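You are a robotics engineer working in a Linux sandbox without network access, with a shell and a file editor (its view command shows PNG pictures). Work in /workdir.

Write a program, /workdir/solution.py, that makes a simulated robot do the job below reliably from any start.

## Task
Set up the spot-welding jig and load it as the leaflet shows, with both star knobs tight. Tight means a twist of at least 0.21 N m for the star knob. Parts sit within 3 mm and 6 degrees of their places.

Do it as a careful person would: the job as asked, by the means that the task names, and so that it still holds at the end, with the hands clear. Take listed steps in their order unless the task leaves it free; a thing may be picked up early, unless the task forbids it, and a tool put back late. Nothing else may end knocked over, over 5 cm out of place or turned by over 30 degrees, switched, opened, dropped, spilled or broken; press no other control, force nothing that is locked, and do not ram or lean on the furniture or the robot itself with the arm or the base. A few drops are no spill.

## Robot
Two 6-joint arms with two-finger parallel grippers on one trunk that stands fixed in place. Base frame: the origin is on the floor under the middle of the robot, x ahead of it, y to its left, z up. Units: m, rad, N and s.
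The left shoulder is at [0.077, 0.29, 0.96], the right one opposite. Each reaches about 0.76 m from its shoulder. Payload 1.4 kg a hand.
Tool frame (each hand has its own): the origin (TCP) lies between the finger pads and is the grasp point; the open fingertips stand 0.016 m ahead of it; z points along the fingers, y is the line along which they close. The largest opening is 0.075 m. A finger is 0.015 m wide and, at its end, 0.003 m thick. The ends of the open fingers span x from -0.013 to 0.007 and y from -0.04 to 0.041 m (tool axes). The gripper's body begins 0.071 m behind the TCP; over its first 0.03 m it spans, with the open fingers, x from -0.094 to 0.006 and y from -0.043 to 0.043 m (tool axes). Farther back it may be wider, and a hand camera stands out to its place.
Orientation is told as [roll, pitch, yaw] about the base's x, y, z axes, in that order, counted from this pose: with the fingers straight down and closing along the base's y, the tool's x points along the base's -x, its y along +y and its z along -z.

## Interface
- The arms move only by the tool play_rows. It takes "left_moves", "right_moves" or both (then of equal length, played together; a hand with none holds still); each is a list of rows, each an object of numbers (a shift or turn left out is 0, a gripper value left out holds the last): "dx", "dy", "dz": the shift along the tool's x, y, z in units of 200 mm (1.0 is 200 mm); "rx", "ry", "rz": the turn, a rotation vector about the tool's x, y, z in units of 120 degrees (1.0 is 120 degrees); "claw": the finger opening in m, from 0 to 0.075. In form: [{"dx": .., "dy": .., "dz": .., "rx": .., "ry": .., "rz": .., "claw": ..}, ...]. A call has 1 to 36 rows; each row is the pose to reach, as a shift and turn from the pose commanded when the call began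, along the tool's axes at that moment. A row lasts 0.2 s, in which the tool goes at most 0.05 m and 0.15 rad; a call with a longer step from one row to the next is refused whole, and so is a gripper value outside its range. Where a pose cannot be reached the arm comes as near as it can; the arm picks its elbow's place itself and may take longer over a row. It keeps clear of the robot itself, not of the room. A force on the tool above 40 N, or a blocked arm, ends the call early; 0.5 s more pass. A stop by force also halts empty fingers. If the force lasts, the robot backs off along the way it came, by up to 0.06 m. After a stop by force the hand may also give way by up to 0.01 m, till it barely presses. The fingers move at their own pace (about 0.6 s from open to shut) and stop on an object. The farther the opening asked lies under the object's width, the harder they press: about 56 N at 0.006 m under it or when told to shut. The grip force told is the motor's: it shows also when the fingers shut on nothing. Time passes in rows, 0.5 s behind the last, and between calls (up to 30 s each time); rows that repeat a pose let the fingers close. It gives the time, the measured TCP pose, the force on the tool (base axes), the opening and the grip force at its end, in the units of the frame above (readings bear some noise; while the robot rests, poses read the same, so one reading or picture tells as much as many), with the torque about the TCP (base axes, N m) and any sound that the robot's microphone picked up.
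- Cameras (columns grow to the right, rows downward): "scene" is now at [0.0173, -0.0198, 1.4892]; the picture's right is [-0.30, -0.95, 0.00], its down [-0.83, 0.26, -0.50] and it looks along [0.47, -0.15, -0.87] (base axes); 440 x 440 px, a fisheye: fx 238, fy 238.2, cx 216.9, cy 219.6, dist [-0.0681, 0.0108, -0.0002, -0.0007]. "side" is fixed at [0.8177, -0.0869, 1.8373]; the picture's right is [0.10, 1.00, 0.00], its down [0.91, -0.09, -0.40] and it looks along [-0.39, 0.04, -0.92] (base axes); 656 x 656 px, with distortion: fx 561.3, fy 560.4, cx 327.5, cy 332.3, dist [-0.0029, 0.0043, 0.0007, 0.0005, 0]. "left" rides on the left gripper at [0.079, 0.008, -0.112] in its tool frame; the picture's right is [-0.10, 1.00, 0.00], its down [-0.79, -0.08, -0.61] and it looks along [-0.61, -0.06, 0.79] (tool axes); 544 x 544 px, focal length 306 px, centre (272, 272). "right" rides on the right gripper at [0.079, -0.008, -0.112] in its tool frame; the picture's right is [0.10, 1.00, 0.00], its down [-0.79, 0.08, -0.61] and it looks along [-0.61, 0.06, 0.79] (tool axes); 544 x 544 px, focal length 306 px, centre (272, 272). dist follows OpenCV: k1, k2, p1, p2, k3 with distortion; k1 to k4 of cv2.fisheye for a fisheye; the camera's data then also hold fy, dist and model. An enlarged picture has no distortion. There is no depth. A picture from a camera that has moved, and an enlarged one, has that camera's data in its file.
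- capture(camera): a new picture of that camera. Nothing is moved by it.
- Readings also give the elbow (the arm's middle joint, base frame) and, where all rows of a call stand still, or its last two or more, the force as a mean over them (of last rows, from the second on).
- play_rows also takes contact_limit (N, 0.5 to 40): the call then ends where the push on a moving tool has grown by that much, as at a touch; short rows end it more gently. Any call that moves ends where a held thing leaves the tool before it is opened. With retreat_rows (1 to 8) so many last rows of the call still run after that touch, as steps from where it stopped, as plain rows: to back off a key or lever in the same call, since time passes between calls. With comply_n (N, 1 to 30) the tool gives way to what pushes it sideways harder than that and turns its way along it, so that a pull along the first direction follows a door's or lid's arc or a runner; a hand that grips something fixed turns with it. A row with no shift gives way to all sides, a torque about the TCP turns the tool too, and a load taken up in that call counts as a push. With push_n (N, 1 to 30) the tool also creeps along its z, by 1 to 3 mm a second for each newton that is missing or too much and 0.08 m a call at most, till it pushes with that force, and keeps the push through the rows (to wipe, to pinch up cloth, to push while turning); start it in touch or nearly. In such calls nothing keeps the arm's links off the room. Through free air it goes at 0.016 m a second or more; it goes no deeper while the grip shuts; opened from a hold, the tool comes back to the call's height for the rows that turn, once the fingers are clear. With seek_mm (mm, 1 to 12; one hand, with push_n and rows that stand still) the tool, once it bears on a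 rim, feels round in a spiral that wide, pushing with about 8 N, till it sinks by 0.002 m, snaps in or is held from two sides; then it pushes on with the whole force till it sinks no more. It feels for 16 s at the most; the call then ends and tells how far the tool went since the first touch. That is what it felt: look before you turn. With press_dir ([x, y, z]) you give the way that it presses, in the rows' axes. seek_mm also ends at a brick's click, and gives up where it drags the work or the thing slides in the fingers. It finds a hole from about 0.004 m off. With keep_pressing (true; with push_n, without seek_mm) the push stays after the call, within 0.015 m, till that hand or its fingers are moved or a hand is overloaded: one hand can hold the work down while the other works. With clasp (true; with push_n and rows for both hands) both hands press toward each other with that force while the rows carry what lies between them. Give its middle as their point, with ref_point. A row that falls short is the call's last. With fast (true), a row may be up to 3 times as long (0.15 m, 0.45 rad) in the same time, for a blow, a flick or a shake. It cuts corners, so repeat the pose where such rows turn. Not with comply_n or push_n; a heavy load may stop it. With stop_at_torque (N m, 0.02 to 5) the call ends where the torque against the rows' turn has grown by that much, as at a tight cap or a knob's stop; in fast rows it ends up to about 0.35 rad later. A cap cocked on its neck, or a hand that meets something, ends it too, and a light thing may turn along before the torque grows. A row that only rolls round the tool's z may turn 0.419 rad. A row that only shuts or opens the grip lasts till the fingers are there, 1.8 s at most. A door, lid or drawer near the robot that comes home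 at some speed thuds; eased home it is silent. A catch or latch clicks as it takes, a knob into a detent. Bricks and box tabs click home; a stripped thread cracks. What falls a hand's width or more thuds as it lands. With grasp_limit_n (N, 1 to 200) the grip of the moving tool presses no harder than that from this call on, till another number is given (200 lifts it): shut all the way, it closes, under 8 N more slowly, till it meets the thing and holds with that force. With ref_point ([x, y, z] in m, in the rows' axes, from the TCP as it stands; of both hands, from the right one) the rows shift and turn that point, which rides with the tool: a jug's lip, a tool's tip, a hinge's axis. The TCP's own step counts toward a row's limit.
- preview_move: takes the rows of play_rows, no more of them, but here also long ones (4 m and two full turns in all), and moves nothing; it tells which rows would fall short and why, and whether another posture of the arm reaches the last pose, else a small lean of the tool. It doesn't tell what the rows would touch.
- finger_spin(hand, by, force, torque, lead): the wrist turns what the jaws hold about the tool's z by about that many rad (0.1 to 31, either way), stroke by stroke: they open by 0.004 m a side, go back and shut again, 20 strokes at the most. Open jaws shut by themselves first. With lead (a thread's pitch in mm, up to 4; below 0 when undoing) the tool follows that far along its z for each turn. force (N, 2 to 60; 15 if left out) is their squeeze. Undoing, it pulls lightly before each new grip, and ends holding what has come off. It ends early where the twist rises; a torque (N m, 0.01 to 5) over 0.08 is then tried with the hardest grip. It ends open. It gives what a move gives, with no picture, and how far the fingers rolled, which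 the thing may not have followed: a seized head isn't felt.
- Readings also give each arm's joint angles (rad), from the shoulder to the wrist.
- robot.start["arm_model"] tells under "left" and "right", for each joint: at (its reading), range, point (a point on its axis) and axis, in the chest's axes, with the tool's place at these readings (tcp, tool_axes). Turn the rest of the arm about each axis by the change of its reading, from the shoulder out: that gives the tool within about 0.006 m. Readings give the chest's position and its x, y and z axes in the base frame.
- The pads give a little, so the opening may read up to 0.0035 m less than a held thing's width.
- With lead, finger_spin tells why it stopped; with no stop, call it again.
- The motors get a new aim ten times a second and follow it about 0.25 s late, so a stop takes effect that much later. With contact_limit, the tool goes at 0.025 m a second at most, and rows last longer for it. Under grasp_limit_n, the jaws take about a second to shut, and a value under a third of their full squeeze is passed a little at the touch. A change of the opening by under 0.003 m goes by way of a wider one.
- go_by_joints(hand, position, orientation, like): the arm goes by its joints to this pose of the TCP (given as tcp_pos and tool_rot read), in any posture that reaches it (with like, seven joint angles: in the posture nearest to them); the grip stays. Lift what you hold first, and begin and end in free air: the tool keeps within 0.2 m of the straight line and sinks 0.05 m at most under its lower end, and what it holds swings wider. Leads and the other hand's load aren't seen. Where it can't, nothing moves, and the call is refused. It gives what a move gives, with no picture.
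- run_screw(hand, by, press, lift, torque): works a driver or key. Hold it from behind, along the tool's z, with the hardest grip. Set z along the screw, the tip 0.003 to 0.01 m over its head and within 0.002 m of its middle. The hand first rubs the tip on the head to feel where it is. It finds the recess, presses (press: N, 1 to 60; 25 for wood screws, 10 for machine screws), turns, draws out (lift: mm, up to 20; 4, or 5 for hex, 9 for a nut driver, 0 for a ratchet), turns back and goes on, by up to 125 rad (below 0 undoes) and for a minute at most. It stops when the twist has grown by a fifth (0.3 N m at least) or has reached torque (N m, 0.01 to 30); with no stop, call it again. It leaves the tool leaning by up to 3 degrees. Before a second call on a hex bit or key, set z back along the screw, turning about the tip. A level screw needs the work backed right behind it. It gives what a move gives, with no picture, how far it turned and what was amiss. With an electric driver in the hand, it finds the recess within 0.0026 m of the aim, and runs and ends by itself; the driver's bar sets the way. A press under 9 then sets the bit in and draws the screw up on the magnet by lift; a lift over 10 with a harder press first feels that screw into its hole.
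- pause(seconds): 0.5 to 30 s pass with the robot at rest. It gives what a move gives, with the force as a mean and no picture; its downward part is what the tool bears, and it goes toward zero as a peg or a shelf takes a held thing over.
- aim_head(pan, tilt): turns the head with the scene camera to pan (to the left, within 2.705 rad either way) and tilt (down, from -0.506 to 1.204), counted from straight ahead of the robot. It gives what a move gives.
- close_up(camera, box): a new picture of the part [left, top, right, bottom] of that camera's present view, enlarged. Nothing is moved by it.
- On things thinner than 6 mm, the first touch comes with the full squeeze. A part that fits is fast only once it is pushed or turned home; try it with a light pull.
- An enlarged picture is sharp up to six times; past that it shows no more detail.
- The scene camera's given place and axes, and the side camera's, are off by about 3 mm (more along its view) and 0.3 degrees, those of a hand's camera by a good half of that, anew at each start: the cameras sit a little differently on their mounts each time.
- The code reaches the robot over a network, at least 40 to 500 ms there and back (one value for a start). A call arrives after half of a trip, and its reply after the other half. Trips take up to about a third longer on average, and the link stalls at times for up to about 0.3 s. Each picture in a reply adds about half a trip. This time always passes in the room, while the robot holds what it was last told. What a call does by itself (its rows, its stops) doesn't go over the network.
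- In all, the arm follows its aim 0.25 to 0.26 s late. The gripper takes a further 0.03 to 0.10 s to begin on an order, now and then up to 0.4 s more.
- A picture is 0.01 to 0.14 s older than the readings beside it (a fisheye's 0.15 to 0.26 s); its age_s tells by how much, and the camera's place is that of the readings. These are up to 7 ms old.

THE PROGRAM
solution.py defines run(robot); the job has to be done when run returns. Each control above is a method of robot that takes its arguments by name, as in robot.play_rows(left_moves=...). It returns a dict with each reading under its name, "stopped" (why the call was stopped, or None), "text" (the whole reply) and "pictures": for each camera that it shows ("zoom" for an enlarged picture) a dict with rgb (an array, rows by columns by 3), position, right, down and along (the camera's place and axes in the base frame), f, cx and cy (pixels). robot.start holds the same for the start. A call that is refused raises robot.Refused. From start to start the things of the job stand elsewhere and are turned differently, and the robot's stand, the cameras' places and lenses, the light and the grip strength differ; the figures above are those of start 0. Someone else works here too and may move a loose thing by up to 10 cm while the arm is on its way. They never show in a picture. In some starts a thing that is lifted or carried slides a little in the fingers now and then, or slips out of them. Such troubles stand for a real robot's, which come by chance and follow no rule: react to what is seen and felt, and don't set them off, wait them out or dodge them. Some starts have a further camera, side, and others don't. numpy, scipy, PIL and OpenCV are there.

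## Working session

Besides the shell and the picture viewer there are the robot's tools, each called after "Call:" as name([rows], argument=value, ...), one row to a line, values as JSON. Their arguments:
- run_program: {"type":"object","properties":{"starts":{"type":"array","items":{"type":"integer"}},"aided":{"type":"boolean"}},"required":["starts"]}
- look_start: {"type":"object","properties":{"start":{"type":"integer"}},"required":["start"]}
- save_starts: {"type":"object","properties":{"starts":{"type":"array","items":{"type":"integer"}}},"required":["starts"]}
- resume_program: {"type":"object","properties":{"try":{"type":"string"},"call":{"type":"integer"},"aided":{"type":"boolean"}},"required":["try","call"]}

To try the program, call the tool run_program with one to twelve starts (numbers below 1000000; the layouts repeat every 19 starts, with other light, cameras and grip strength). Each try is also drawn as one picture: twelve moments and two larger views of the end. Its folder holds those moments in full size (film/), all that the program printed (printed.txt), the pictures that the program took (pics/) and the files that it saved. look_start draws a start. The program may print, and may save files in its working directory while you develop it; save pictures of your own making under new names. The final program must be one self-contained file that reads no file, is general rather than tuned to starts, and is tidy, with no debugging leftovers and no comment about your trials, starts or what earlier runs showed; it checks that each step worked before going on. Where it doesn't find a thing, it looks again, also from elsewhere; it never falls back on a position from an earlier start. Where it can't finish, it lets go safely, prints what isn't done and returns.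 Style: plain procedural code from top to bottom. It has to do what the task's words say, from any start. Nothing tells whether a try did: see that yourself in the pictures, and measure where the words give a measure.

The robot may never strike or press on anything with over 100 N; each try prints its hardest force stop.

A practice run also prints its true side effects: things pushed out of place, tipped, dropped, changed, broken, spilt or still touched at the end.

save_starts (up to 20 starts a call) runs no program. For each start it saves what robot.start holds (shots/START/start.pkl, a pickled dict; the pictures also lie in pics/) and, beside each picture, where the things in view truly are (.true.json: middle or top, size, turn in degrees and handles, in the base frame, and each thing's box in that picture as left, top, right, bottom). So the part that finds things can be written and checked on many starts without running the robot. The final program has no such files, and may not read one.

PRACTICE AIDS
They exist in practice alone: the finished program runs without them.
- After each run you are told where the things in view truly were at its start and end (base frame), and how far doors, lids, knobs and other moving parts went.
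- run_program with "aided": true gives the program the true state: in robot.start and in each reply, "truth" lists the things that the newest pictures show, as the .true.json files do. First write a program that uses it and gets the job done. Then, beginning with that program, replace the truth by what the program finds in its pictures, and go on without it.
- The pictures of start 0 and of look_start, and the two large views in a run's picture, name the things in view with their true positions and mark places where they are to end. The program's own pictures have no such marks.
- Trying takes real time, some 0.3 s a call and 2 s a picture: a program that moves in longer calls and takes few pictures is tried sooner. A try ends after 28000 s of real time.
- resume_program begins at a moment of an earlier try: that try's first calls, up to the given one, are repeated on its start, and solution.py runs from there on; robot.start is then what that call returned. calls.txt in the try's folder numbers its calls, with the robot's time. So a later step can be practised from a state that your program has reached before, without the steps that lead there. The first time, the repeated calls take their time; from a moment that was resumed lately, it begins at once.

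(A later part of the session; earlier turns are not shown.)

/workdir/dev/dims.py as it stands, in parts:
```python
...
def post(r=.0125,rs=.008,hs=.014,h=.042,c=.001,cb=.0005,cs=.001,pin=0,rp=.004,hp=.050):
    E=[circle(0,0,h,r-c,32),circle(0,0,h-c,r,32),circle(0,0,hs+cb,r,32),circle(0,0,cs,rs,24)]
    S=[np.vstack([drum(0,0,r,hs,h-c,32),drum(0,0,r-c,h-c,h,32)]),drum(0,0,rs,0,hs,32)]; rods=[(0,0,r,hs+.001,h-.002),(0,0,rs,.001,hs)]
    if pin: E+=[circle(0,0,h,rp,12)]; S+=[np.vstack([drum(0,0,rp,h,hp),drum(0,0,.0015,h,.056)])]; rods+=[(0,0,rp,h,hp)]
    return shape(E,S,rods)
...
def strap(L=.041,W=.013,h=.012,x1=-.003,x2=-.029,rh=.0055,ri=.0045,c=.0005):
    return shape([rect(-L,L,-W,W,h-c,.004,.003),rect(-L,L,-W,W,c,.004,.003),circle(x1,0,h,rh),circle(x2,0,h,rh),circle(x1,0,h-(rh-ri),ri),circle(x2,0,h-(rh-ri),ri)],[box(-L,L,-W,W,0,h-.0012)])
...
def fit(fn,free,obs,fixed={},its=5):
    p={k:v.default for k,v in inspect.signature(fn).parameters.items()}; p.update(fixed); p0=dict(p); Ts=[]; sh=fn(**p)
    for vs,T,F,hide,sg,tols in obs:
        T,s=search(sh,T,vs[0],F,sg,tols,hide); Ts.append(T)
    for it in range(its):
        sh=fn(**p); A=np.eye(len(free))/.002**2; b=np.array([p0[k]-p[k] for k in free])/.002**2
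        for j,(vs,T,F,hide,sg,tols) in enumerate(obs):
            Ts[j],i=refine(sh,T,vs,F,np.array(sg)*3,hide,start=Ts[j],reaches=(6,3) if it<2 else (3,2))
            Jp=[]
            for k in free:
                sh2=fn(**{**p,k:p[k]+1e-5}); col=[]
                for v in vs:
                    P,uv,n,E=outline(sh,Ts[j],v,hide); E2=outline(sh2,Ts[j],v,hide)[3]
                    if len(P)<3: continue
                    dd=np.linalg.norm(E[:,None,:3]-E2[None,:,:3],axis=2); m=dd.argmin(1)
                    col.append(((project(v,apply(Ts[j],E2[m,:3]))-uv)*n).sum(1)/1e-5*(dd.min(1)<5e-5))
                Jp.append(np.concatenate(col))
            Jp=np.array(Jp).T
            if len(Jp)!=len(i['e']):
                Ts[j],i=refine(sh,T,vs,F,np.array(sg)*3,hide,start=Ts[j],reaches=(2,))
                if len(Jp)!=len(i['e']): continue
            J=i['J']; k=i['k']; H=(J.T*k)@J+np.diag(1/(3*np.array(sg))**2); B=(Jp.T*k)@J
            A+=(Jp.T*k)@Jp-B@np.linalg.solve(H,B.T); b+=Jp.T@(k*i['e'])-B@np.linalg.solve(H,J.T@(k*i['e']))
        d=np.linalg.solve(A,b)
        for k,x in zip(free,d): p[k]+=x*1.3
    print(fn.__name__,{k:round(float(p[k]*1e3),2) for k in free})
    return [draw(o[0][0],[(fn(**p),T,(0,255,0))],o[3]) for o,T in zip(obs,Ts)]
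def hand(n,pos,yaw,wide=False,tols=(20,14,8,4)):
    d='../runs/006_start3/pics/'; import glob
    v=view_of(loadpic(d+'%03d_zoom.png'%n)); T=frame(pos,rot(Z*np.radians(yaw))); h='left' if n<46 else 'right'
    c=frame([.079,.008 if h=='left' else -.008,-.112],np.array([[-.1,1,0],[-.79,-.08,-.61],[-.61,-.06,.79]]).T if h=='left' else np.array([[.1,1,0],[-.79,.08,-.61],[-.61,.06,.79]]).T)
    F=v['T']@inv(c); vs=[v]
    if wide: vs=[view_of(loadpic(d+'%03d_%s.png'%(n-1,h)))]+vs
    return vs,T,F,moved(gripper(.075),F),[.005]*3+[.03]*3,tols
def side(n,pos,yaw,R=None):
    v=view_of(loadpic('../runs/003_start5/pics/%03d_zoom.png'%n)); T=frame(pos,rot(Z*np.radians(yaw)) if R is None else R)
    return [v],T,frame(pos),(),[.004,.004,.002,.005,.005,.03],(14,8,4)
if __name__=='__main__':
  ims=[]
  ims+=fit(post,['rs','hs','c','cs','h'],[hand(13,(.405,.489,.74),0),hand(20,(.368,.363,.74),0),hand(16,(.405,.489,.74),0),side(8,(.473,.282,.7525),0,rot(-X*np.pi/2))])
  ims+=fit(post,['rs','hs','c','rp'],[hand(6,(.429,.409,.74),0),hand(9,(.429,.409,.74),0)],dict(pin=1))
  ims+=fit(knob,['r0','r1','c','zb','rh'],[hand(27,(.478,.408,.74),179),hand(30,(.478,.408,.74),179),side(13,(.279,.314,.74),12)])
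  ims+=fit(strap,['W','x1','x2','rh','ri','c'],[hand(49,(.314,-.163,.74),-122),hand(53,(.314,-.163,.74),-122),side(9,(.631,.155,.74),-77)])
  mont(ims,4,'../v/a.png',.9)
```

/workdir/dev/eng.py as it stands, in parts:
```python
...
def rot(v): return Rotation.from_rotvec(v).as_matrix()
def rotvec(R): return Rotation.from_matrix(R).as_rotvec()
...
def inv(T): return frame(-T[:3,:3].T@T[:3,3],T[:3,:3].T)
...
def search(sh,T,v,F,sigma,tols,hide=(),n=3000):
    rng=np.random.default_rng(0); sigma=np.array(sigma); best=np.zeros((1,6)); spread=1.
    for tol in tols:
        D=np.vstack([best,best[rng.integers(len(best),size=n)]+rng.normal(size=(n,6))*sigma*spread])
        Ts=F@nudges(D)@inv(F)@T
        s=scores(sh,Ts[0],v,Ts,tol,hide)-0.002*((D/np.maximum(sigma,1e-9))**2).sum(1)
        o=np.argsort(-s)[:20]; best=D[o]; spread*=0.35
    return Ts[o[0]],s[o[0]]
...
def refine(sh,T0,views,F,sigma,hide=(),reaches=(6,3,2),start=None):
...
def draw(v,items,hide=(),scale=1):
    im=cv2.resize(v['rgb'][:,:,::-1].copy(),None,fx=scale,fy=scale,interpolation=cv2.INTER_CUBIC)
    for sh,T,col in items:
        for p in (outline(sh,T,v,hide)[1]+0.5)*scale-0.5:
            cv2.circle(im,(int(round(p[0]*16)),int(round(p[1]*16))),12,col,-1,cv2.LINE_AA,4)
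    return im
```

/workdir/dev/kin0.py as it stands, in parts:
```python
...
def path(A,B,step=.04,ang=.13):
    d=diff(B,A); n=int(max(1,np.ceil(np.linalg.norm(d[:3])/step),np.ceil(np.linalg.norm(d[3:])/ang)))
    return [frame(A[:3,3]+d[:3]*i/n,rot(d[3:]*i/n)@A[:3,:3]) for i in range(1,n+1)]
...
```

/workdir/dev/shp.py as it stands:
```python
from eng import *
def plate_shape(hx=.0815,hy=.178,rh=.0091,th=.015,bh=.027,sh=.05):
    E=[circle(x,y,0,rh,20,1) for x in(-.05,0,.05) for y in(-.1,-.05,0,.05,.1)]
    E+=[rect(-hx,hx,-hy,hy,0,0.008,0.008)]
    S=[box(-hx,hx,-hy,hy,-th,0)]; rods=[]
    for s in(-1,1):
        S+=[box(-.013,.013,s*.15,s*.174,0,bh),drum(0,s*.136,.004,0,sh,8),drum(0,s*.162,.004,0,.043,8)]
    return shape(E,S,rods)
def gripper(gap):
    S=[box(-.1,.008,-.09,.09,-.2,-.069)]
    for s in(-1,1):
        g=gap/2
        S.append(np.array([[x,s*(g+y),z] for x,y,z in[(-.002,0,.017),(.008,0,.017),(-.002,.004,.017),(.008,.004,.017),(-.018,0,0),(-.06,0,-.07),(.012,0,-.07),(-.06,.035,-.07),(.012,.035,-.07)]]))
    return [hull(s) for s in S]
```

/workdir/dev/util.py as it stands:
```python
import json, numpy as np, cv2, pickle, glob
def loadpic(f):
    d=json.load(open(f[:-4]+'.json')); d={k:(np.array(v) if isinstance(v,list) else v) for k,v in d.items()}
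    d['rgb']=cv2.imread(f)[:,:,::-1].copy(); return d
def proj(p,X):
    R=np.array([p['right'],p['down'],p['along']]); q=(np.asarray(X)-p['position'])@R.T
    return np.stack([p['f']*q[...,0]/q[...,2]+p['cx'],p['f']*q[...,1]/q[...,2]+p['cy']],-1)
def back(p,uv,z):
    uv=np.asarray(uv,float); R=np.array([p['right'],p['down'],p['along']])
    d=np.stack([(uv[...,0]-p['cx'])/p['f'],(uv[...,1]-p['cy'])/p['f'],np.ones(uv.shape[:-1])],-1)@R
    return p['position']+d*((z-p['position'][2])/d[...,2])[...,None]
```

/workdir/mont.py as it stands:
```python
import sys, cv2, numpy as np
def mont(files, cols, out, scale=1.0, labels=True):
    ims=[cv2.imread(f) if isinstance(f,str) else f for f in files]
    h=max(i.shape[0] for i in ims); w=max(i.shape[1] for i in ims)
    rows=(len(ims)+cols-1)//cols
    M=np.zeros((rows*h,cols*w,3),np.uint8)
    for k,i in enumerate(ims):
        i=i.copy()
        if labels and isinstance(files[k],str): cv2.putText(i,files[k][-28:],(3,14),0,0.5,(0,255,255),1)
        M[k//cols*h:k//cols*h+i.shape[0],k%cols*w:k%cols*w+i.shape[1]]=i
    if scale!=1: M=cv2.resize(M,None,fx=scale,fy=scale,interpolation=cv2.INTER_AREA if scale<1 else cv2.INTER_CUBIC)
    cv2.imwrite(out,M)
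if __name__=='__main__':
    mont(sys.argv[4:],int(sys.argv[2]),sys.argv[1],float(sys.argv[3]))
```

View /workdir/v/a.png

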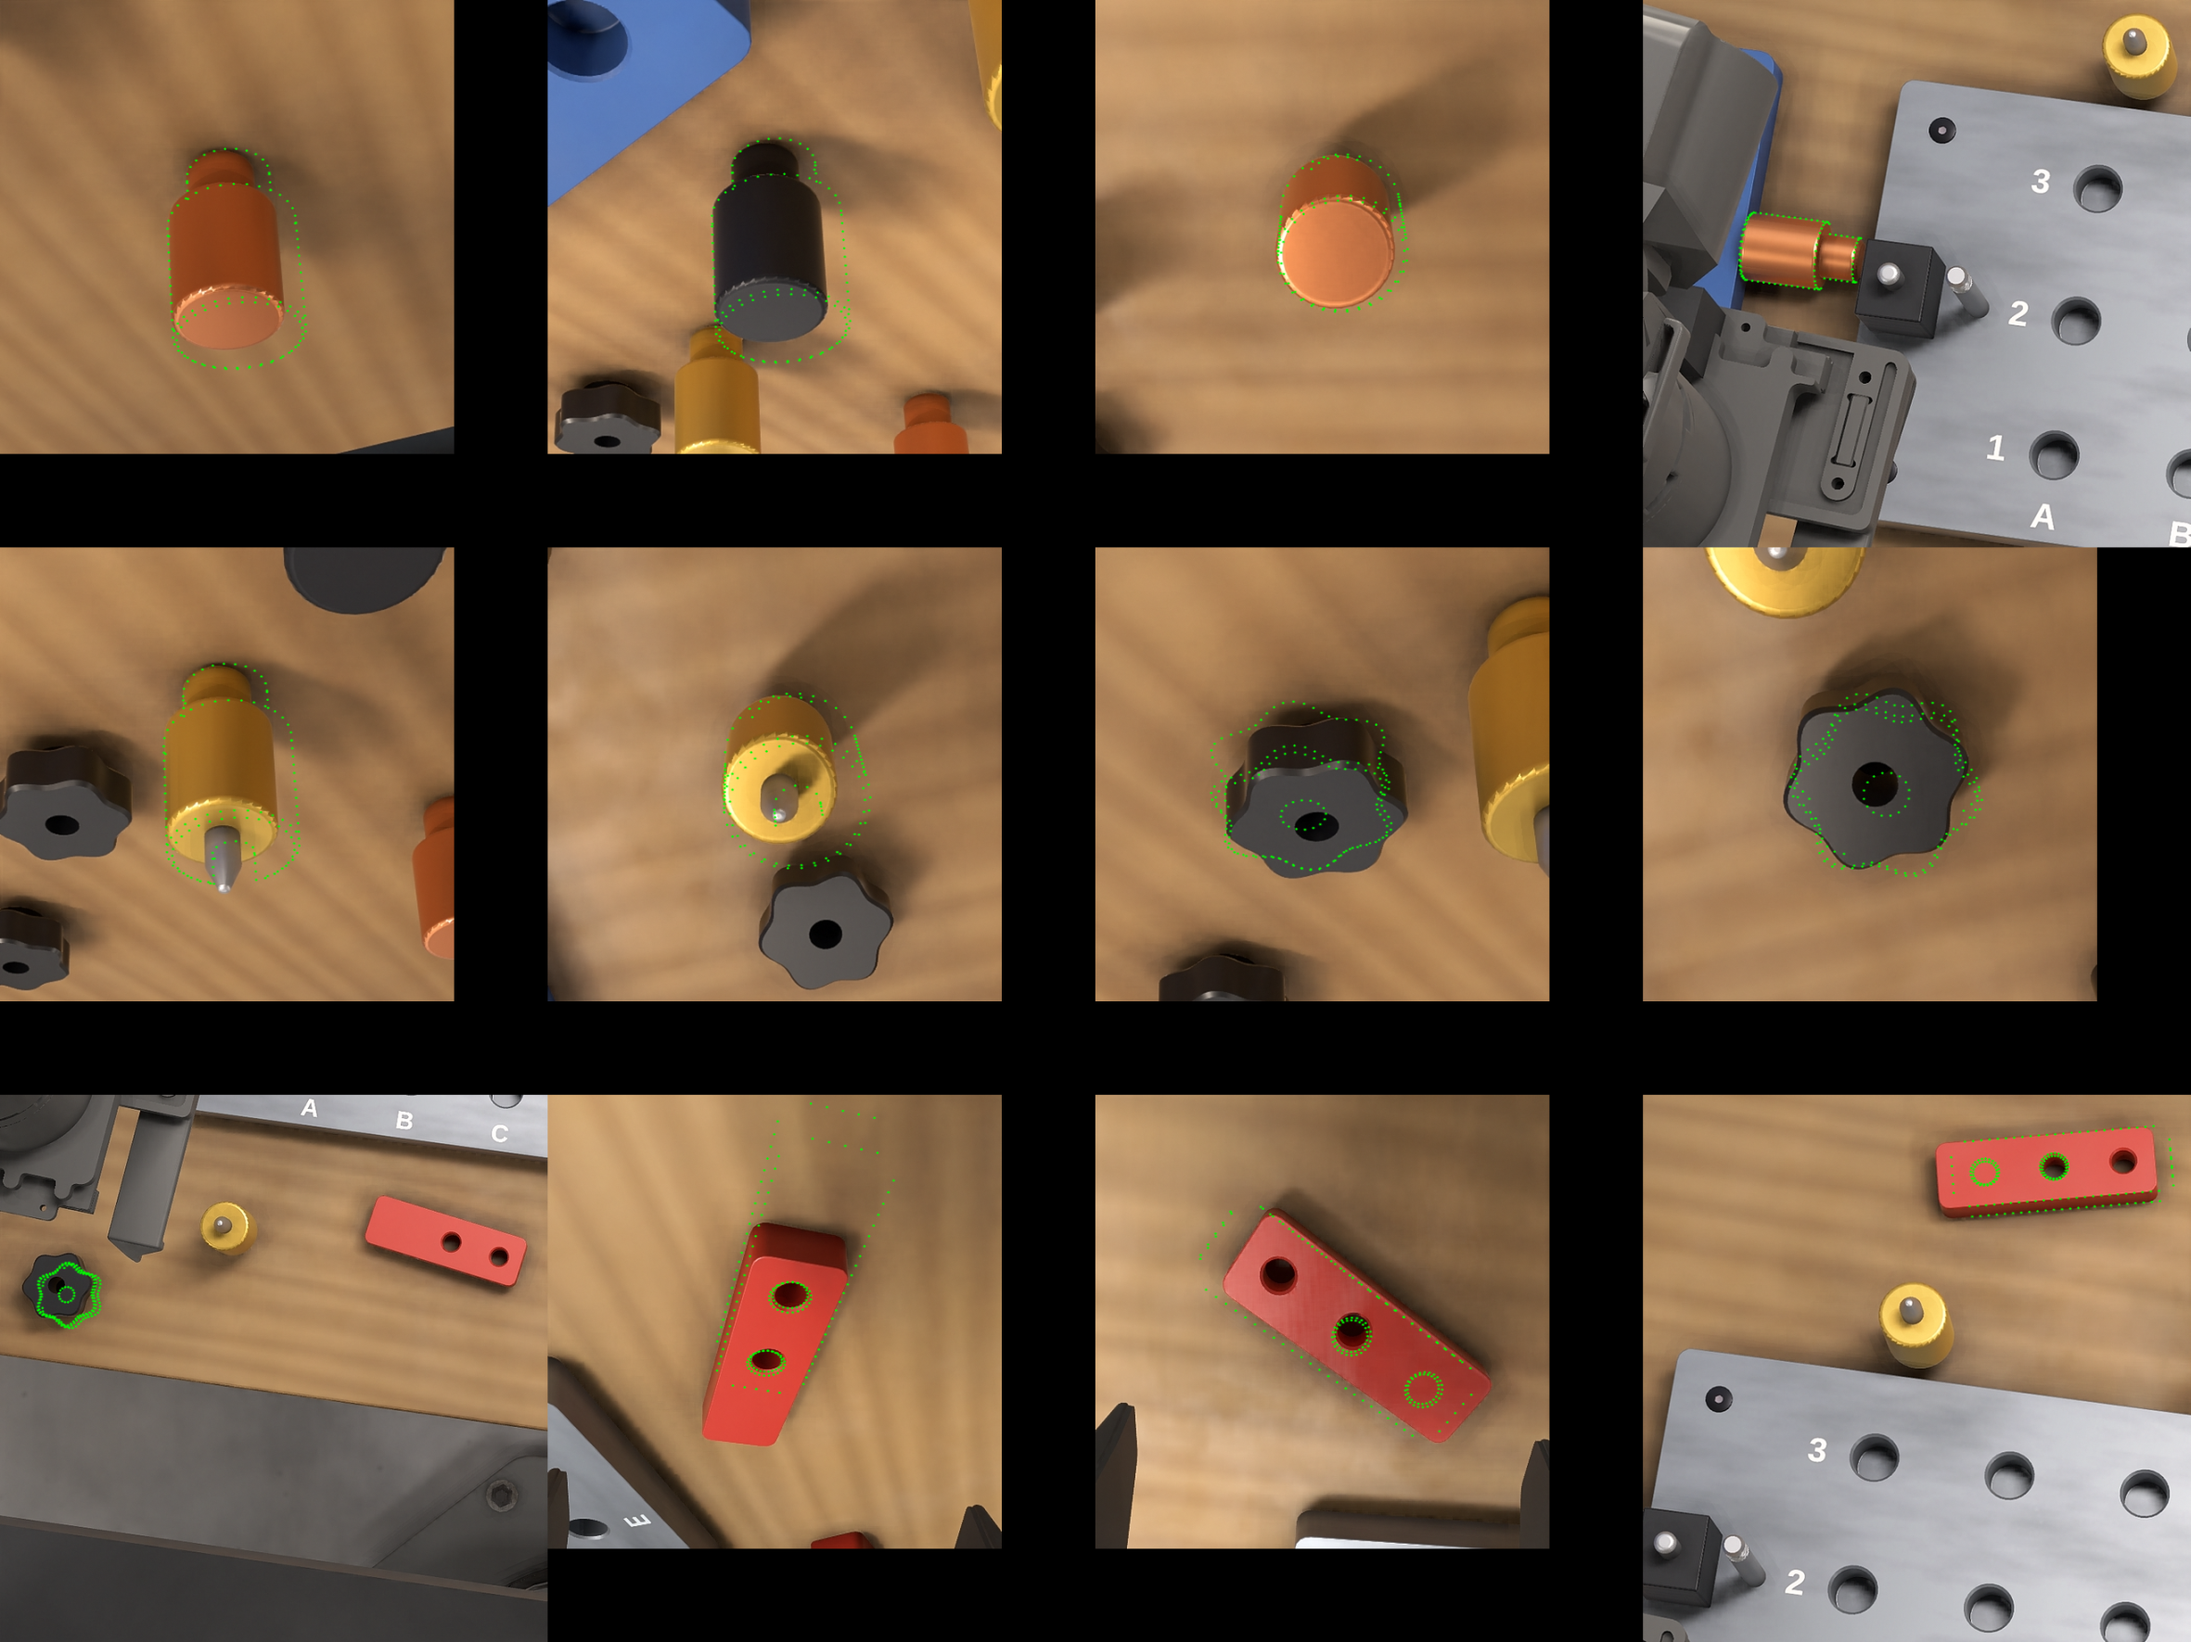

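```bash
cd /workdir/dev; cat > dbg.py <<'E'
from dims import *
ims=[]
for o in [hand(13,(.405,.489,.74),0),hand(9,(.429,.409,.74),0),hand(49,(.314,-.163,.74),58)]:
    vs,T,F,hide,sg,tols=o; sh=post() if len(ims)<2 else strap()
    T1,s=search(sh,T,vs[0],F,sg,tols,hide)
    print(vs[0]['f'],vs[0]['c'],np.linalg.norm(T[:3,3]-vs[0]['T'][:3,3]),np.linalg.norm(T1[:3,3]-vs[0]['T'][:3,3]),s)
    ims.append(draw(vs[0],[(sh,T,(0,255,0)),(sh,T1,(255,0,0))],hide))
mont(ims,3,'../v/a.png',.8)
E
OMP_NUM_THREADS=1 python3 dbg.py; cat ../runs/006_start3/pics/01[23]_*.json
```

```text
1188.2 [275.4 609.6] 0.24775639245032613 0.2508863048272613 0.3961920536442773
1188.2 [271.5 597.9] 0.25911485870169626 0.263435665430363 0.4457888689335509
924.2 [256.4 603.9] 0.25140702058614034 0.25377023367723434 0.5307531348593537
{"position": [0.3299, 0.3181, 0.9029], "right": [-0.8937, 0.4442, 0.0629], "down": [0.2158, 0.3029, 0.9282], "along": [0.3934, 0.8431, -0.3665], "f": 305.8, "cx": 272.0, "cy": 272.0, "age_s": 0.021}{"position": [0.3299, 0.3181, 0.9029], "right": [-0.8937, 0.4443, 0.0629], "down": [0.2158, 0.3029, 0.9282], "along": [0.3934, 0.8431, -0.3666], "f": 1188.2, "cx": 275.9, "cy": 610.1, "age_s": 0.051}
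```

View /workdir/v/a.png

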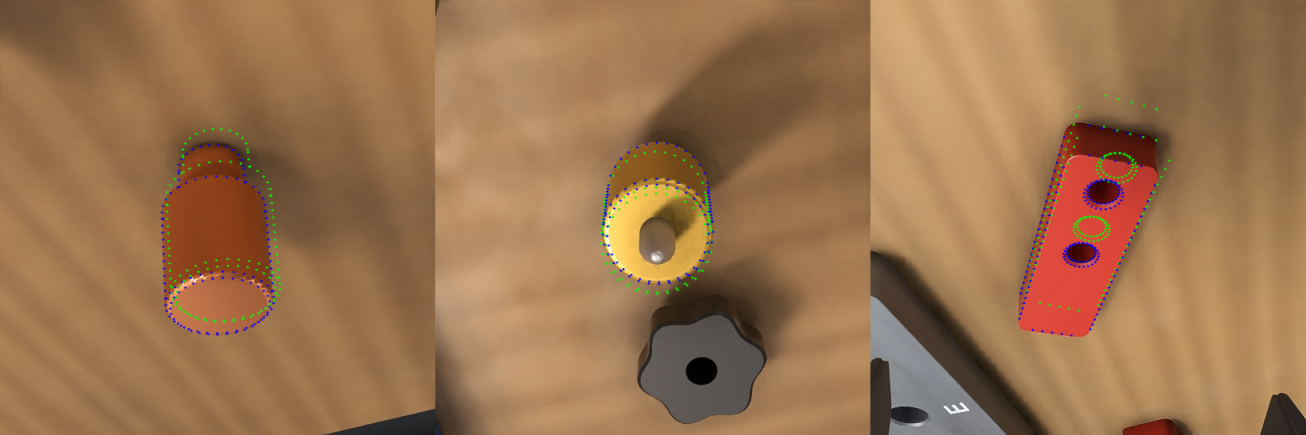

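```bash
cd /workdir/dev; cat > dbg.py <<'E'
from dims import *
ims=[]
for o in [hand(13,(.405,.489,.74),0)]:
    vs,T,F,hide,sg,tols=o; sh=post()
    T1,s=search(sh,T,vs[0],F,sg,tols,hide); print(F, T1)
    for k in range(6):
        T1,i=refine(sh,T,vs,F,np.array(sg)*3,hide,start=T1,reaches=(3,))
        print(T1[:3,3]*1e3,rotvec(T1[:3,:3]),i['share'],i['rms'],np.linalg.det(T1[:3,:3]))
E
OMP_NUM_THREADS=1 python3 dbg.py
```

```text
[[-0.32 -0.93  0.18  0.38]
 [-0.8   0.37  0.48  0.43]
 [-0.52  0.01 -0.86  0.85]
 [ 0.    0.    0.    1.  ]] [[ 1.01  0.02 -0.    0.41]
 [-0.03  1.   -0.02  0.49]
 [ 0.01  0.03  1.    0.74]
 [ 0.    0.    0.    1.  ]]
[406.23 489.36 744.59] [ 0.03 -0.   -0.03] 0.904 0.5843894344943104 1.0249500999747903
[404.   485.34 749.21] [ 0.05 -0.01 -0.05] 0.656 0.602227283699365 1.037657628514678
[402.38 482.15 752.16] [ 0.04 -0.01 -0.04] 0.34146341463414637 0.6206382105363979 1.0505227074383316
[402.61 482.68 751.13] [ 0.03 -0.01 -0.03] 0.32 0.6545890794266608 1.063547290085722
[402.5  482.78 750.86] [ 0.02 -0.01 -0.03] 0.3467741935483871 0.7188031004243673 1.076733354014704
[402.75 483.46 750.18] [ 0.02 -0.01 -0.03] 0.3333333333333333 0.6704851642071031 1.0900829013012765
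```

```bash
cd /workdir/dev; python3 - <<'E'
s=open('dims.py').read()
s=s.replace("    F=v['T']@inv(c)","    c[:3,:3]=rot(rotvec(c[:3,:3])); F=v['T']@inv(c)")
s=s[:s.index("if __name__")]+'''if __name__=='__main__':
  ims=[]
  ims+=fit(post,['rs','hs','c','cs','h'],[hand(13,(.405,.489,.74),0),hand(20,(.368,.363,.74),0),hand(16,(.405,.489,.74),0),side(8,(.473,.282,.7525),0,rot(-X*np.pi/2))])[1:2]
  ims+=fit(post,['rs','hs','c','rp'],[hand(6,(.429,.409,.74),0),hand(9,(.429,.409,.74),0)],dict(pin=1))[:1]
  ims+=fit(knob,['r0','r1','c','zb','rh'],[hand(27,(.478,.408,.74),179+15),hand(30,(.478,.408,.74),179+15),side(13,(.279,.314,.74),12+15)])[:2]
  ims+=fit(strap,['W','x1','x2','rh','ri','c'],[hand(49,(.314,-.163,.74),58),hand(53,(.314,-.163,.74),58),side(9,(.631,.155,.74),103)])[1:2]
  ims+=fit(channel,['L','wb','wt','h','rh'],[hand(56,(.472,-.273,.74),178),hand(60,(.472,-.273,.74),178),side(11,(.581,-.191,.74),-71),side(11,(.638,-.325,.74),151)])[:2]
  ims+=fit(panel,['L','W','wb','wt','h','rh'],[hand(63,(.359,-.375,.74),92),hand(67,(.359,-.375,.74),92),side(12,(.387,-.231,.74),104)])[:2]
  ims+=fit(plate,'hx hy rh ri dc th bx b0 b1 bh sy sr sh py pr ph scx scy scr'.split(),[hand(n,(.457,0,.756),0,True,(14,10,6,4)) for n in (34,37,41,44)]+[side(n,(.4575,.0996,.756),0) for n in(8,9,10)],its=7)[:2]
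  o=hand(34,(.457,0,.756),0,True,(14,10,6,4))
  mont(ims,4,'../v/a.png',.85)
'''
s=s.replace("return [draw(o[0][0],","return [draw(o[0][-1],")
open('dims.py','w').write(s)
E
time OMP_NUM_THREADS=1 python3 dims.py
```

```text
post {'rs': 7.97, 'hs': 13.71, 'c': 0.9, 'cs': 1.28, 'h': 42.07}
post {'rs': 8.01, 'hs': 13.78, 'c': 0.79, 'rp': 4.03}
knob {'r0': 15.95, 'r1': 1.33, 'c': 0.86, 'zb': 7.37, 'rh': 4.15}
strap {'W': 12.94, 'x1': -2.95, 'x2': -29.12, 'rh': 5.37, 'ri': 4.56, 'c': 0.25}
channel {'L': 61.94, 'wb': 17.41, 'wt': 17.29, 'h': 21.54, 'rh': 4.78}
panel {'L': 115.84, 'W': 63.93, 'wb': 13.07, 'wt': 12.69, 'h': 19.21, 'rh': 4.79}
plate {'hx': 81.77, 'hy': 177.74, 'rh': 9.06, 'ri': 8.12, 'dc': 0.99, 'th': 17.86, 'bx': 13.38, 'b0': 150.14, 'b1': 173.9, 'bh': 29.27, 'sy': 136.01, 'sr': 3.89, 'sh': 51.63, 'py': 161.95, 'pr': 4.08, 'ph': 40.82, 'scx': 64.06, 'scy': 159.98, 'scr': 4.95}
real	1m29.359s
user	1m18.084s
sys	0m1.375s
```

View /workdir/v/a.png

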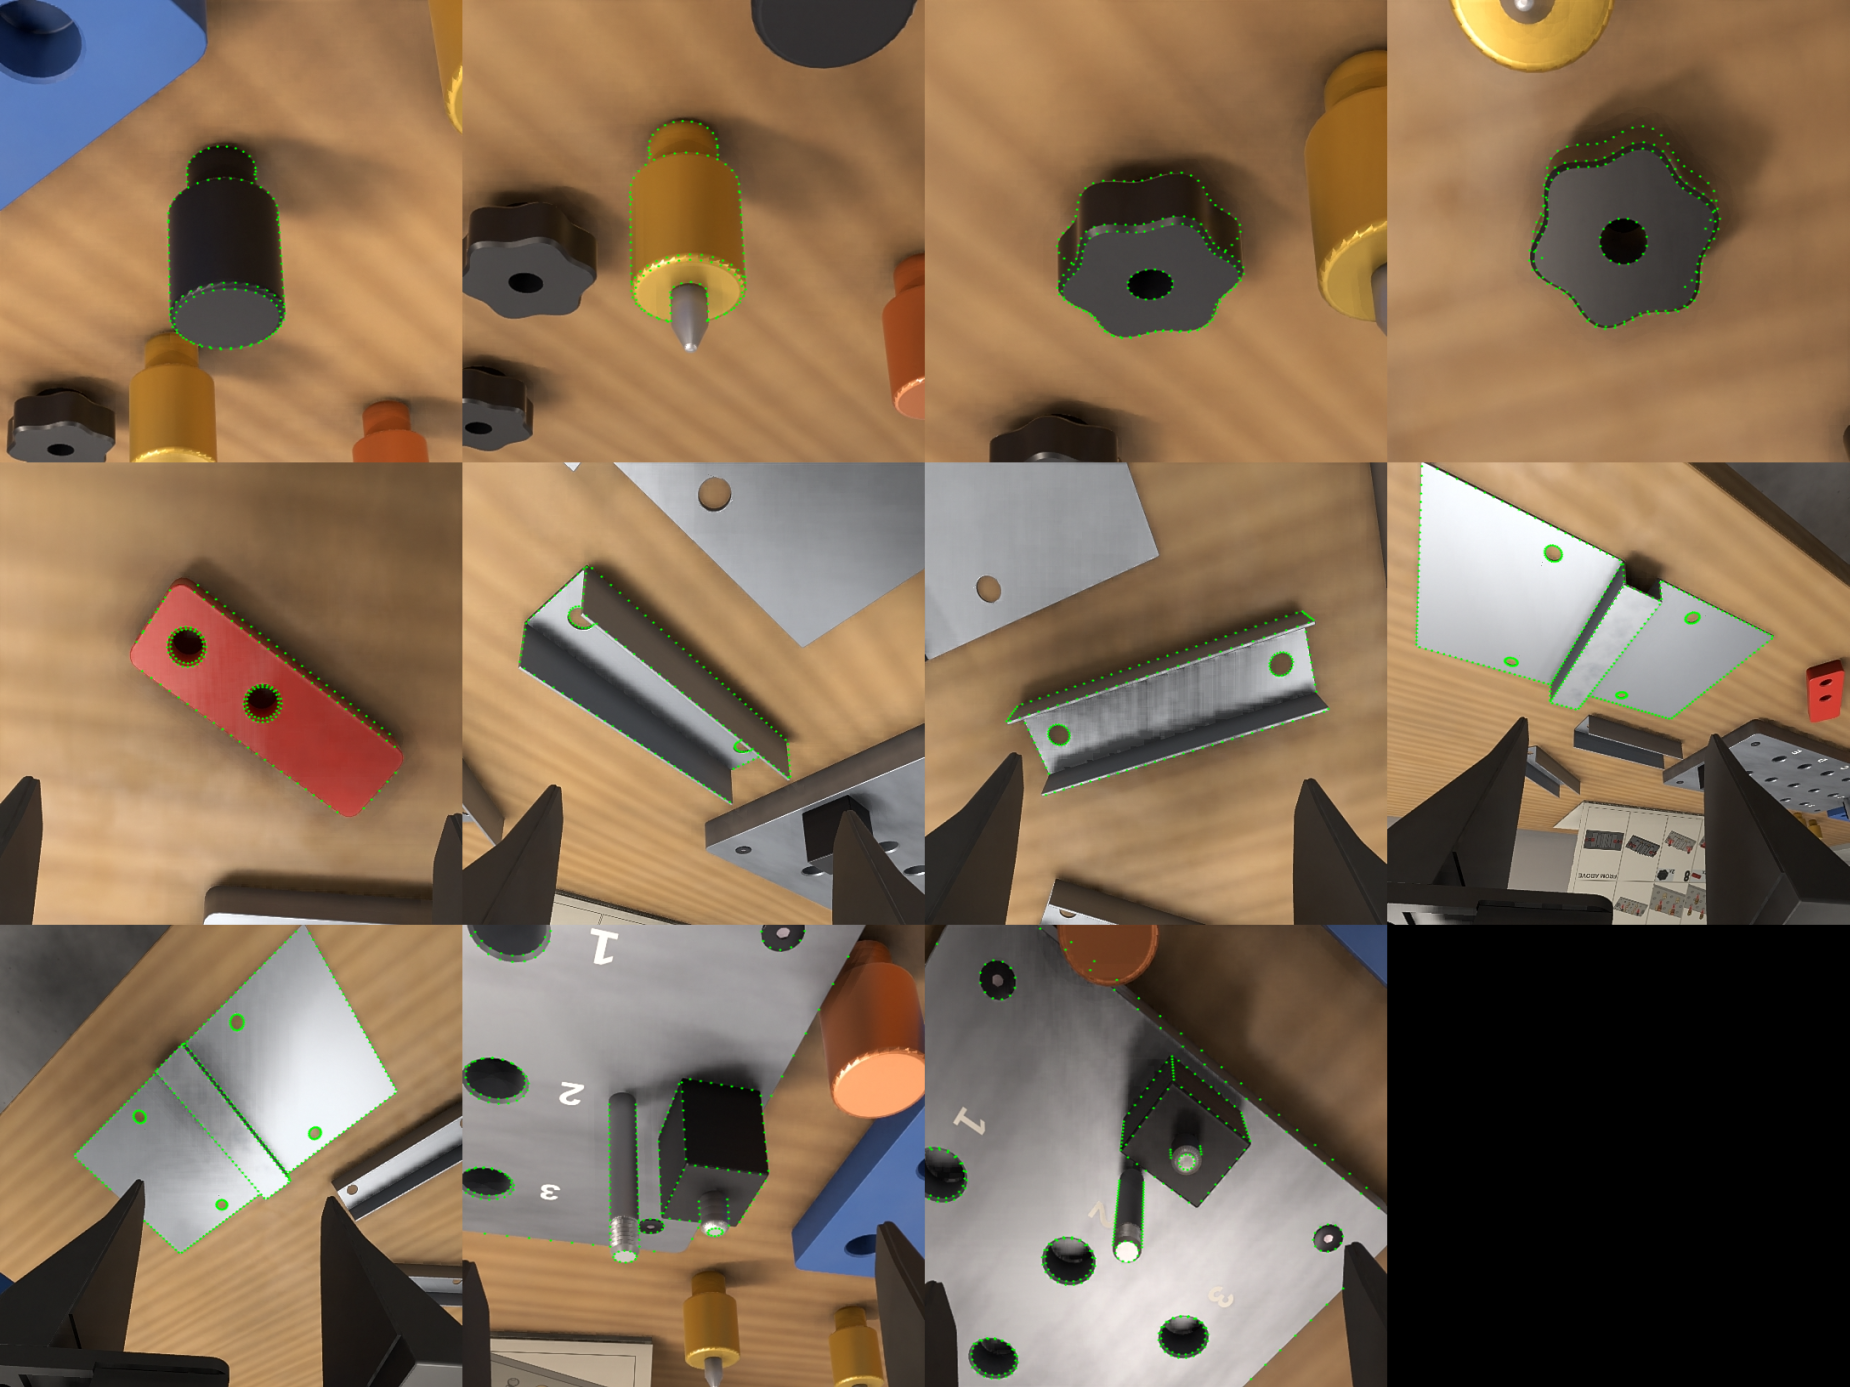

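```bash
cd /workdir
cd dev; cat > room.py <<'E'
import sys; sys.path.insert(0,'..')
from util import *
from mont import mont
ims=[]
for s in (1,7,15):
    p=loadpic(f'../shots/{s}/pics/000_side.png'); ims.append(cv2.resize(cv2.imread(f'../shots/{s}/pics/000_scene.png'),None,fx=1.3,fy=1.3))
for s in (12,13,18): ims.append(cv2.resize(cv2.imread(f'../shots/{s}/pics/000_scene.png'),None,fx=1.3,fy=1.3))
mont(ims,3,'../v/a.png')
E
python3 room.py
```

```text
(no output)
```

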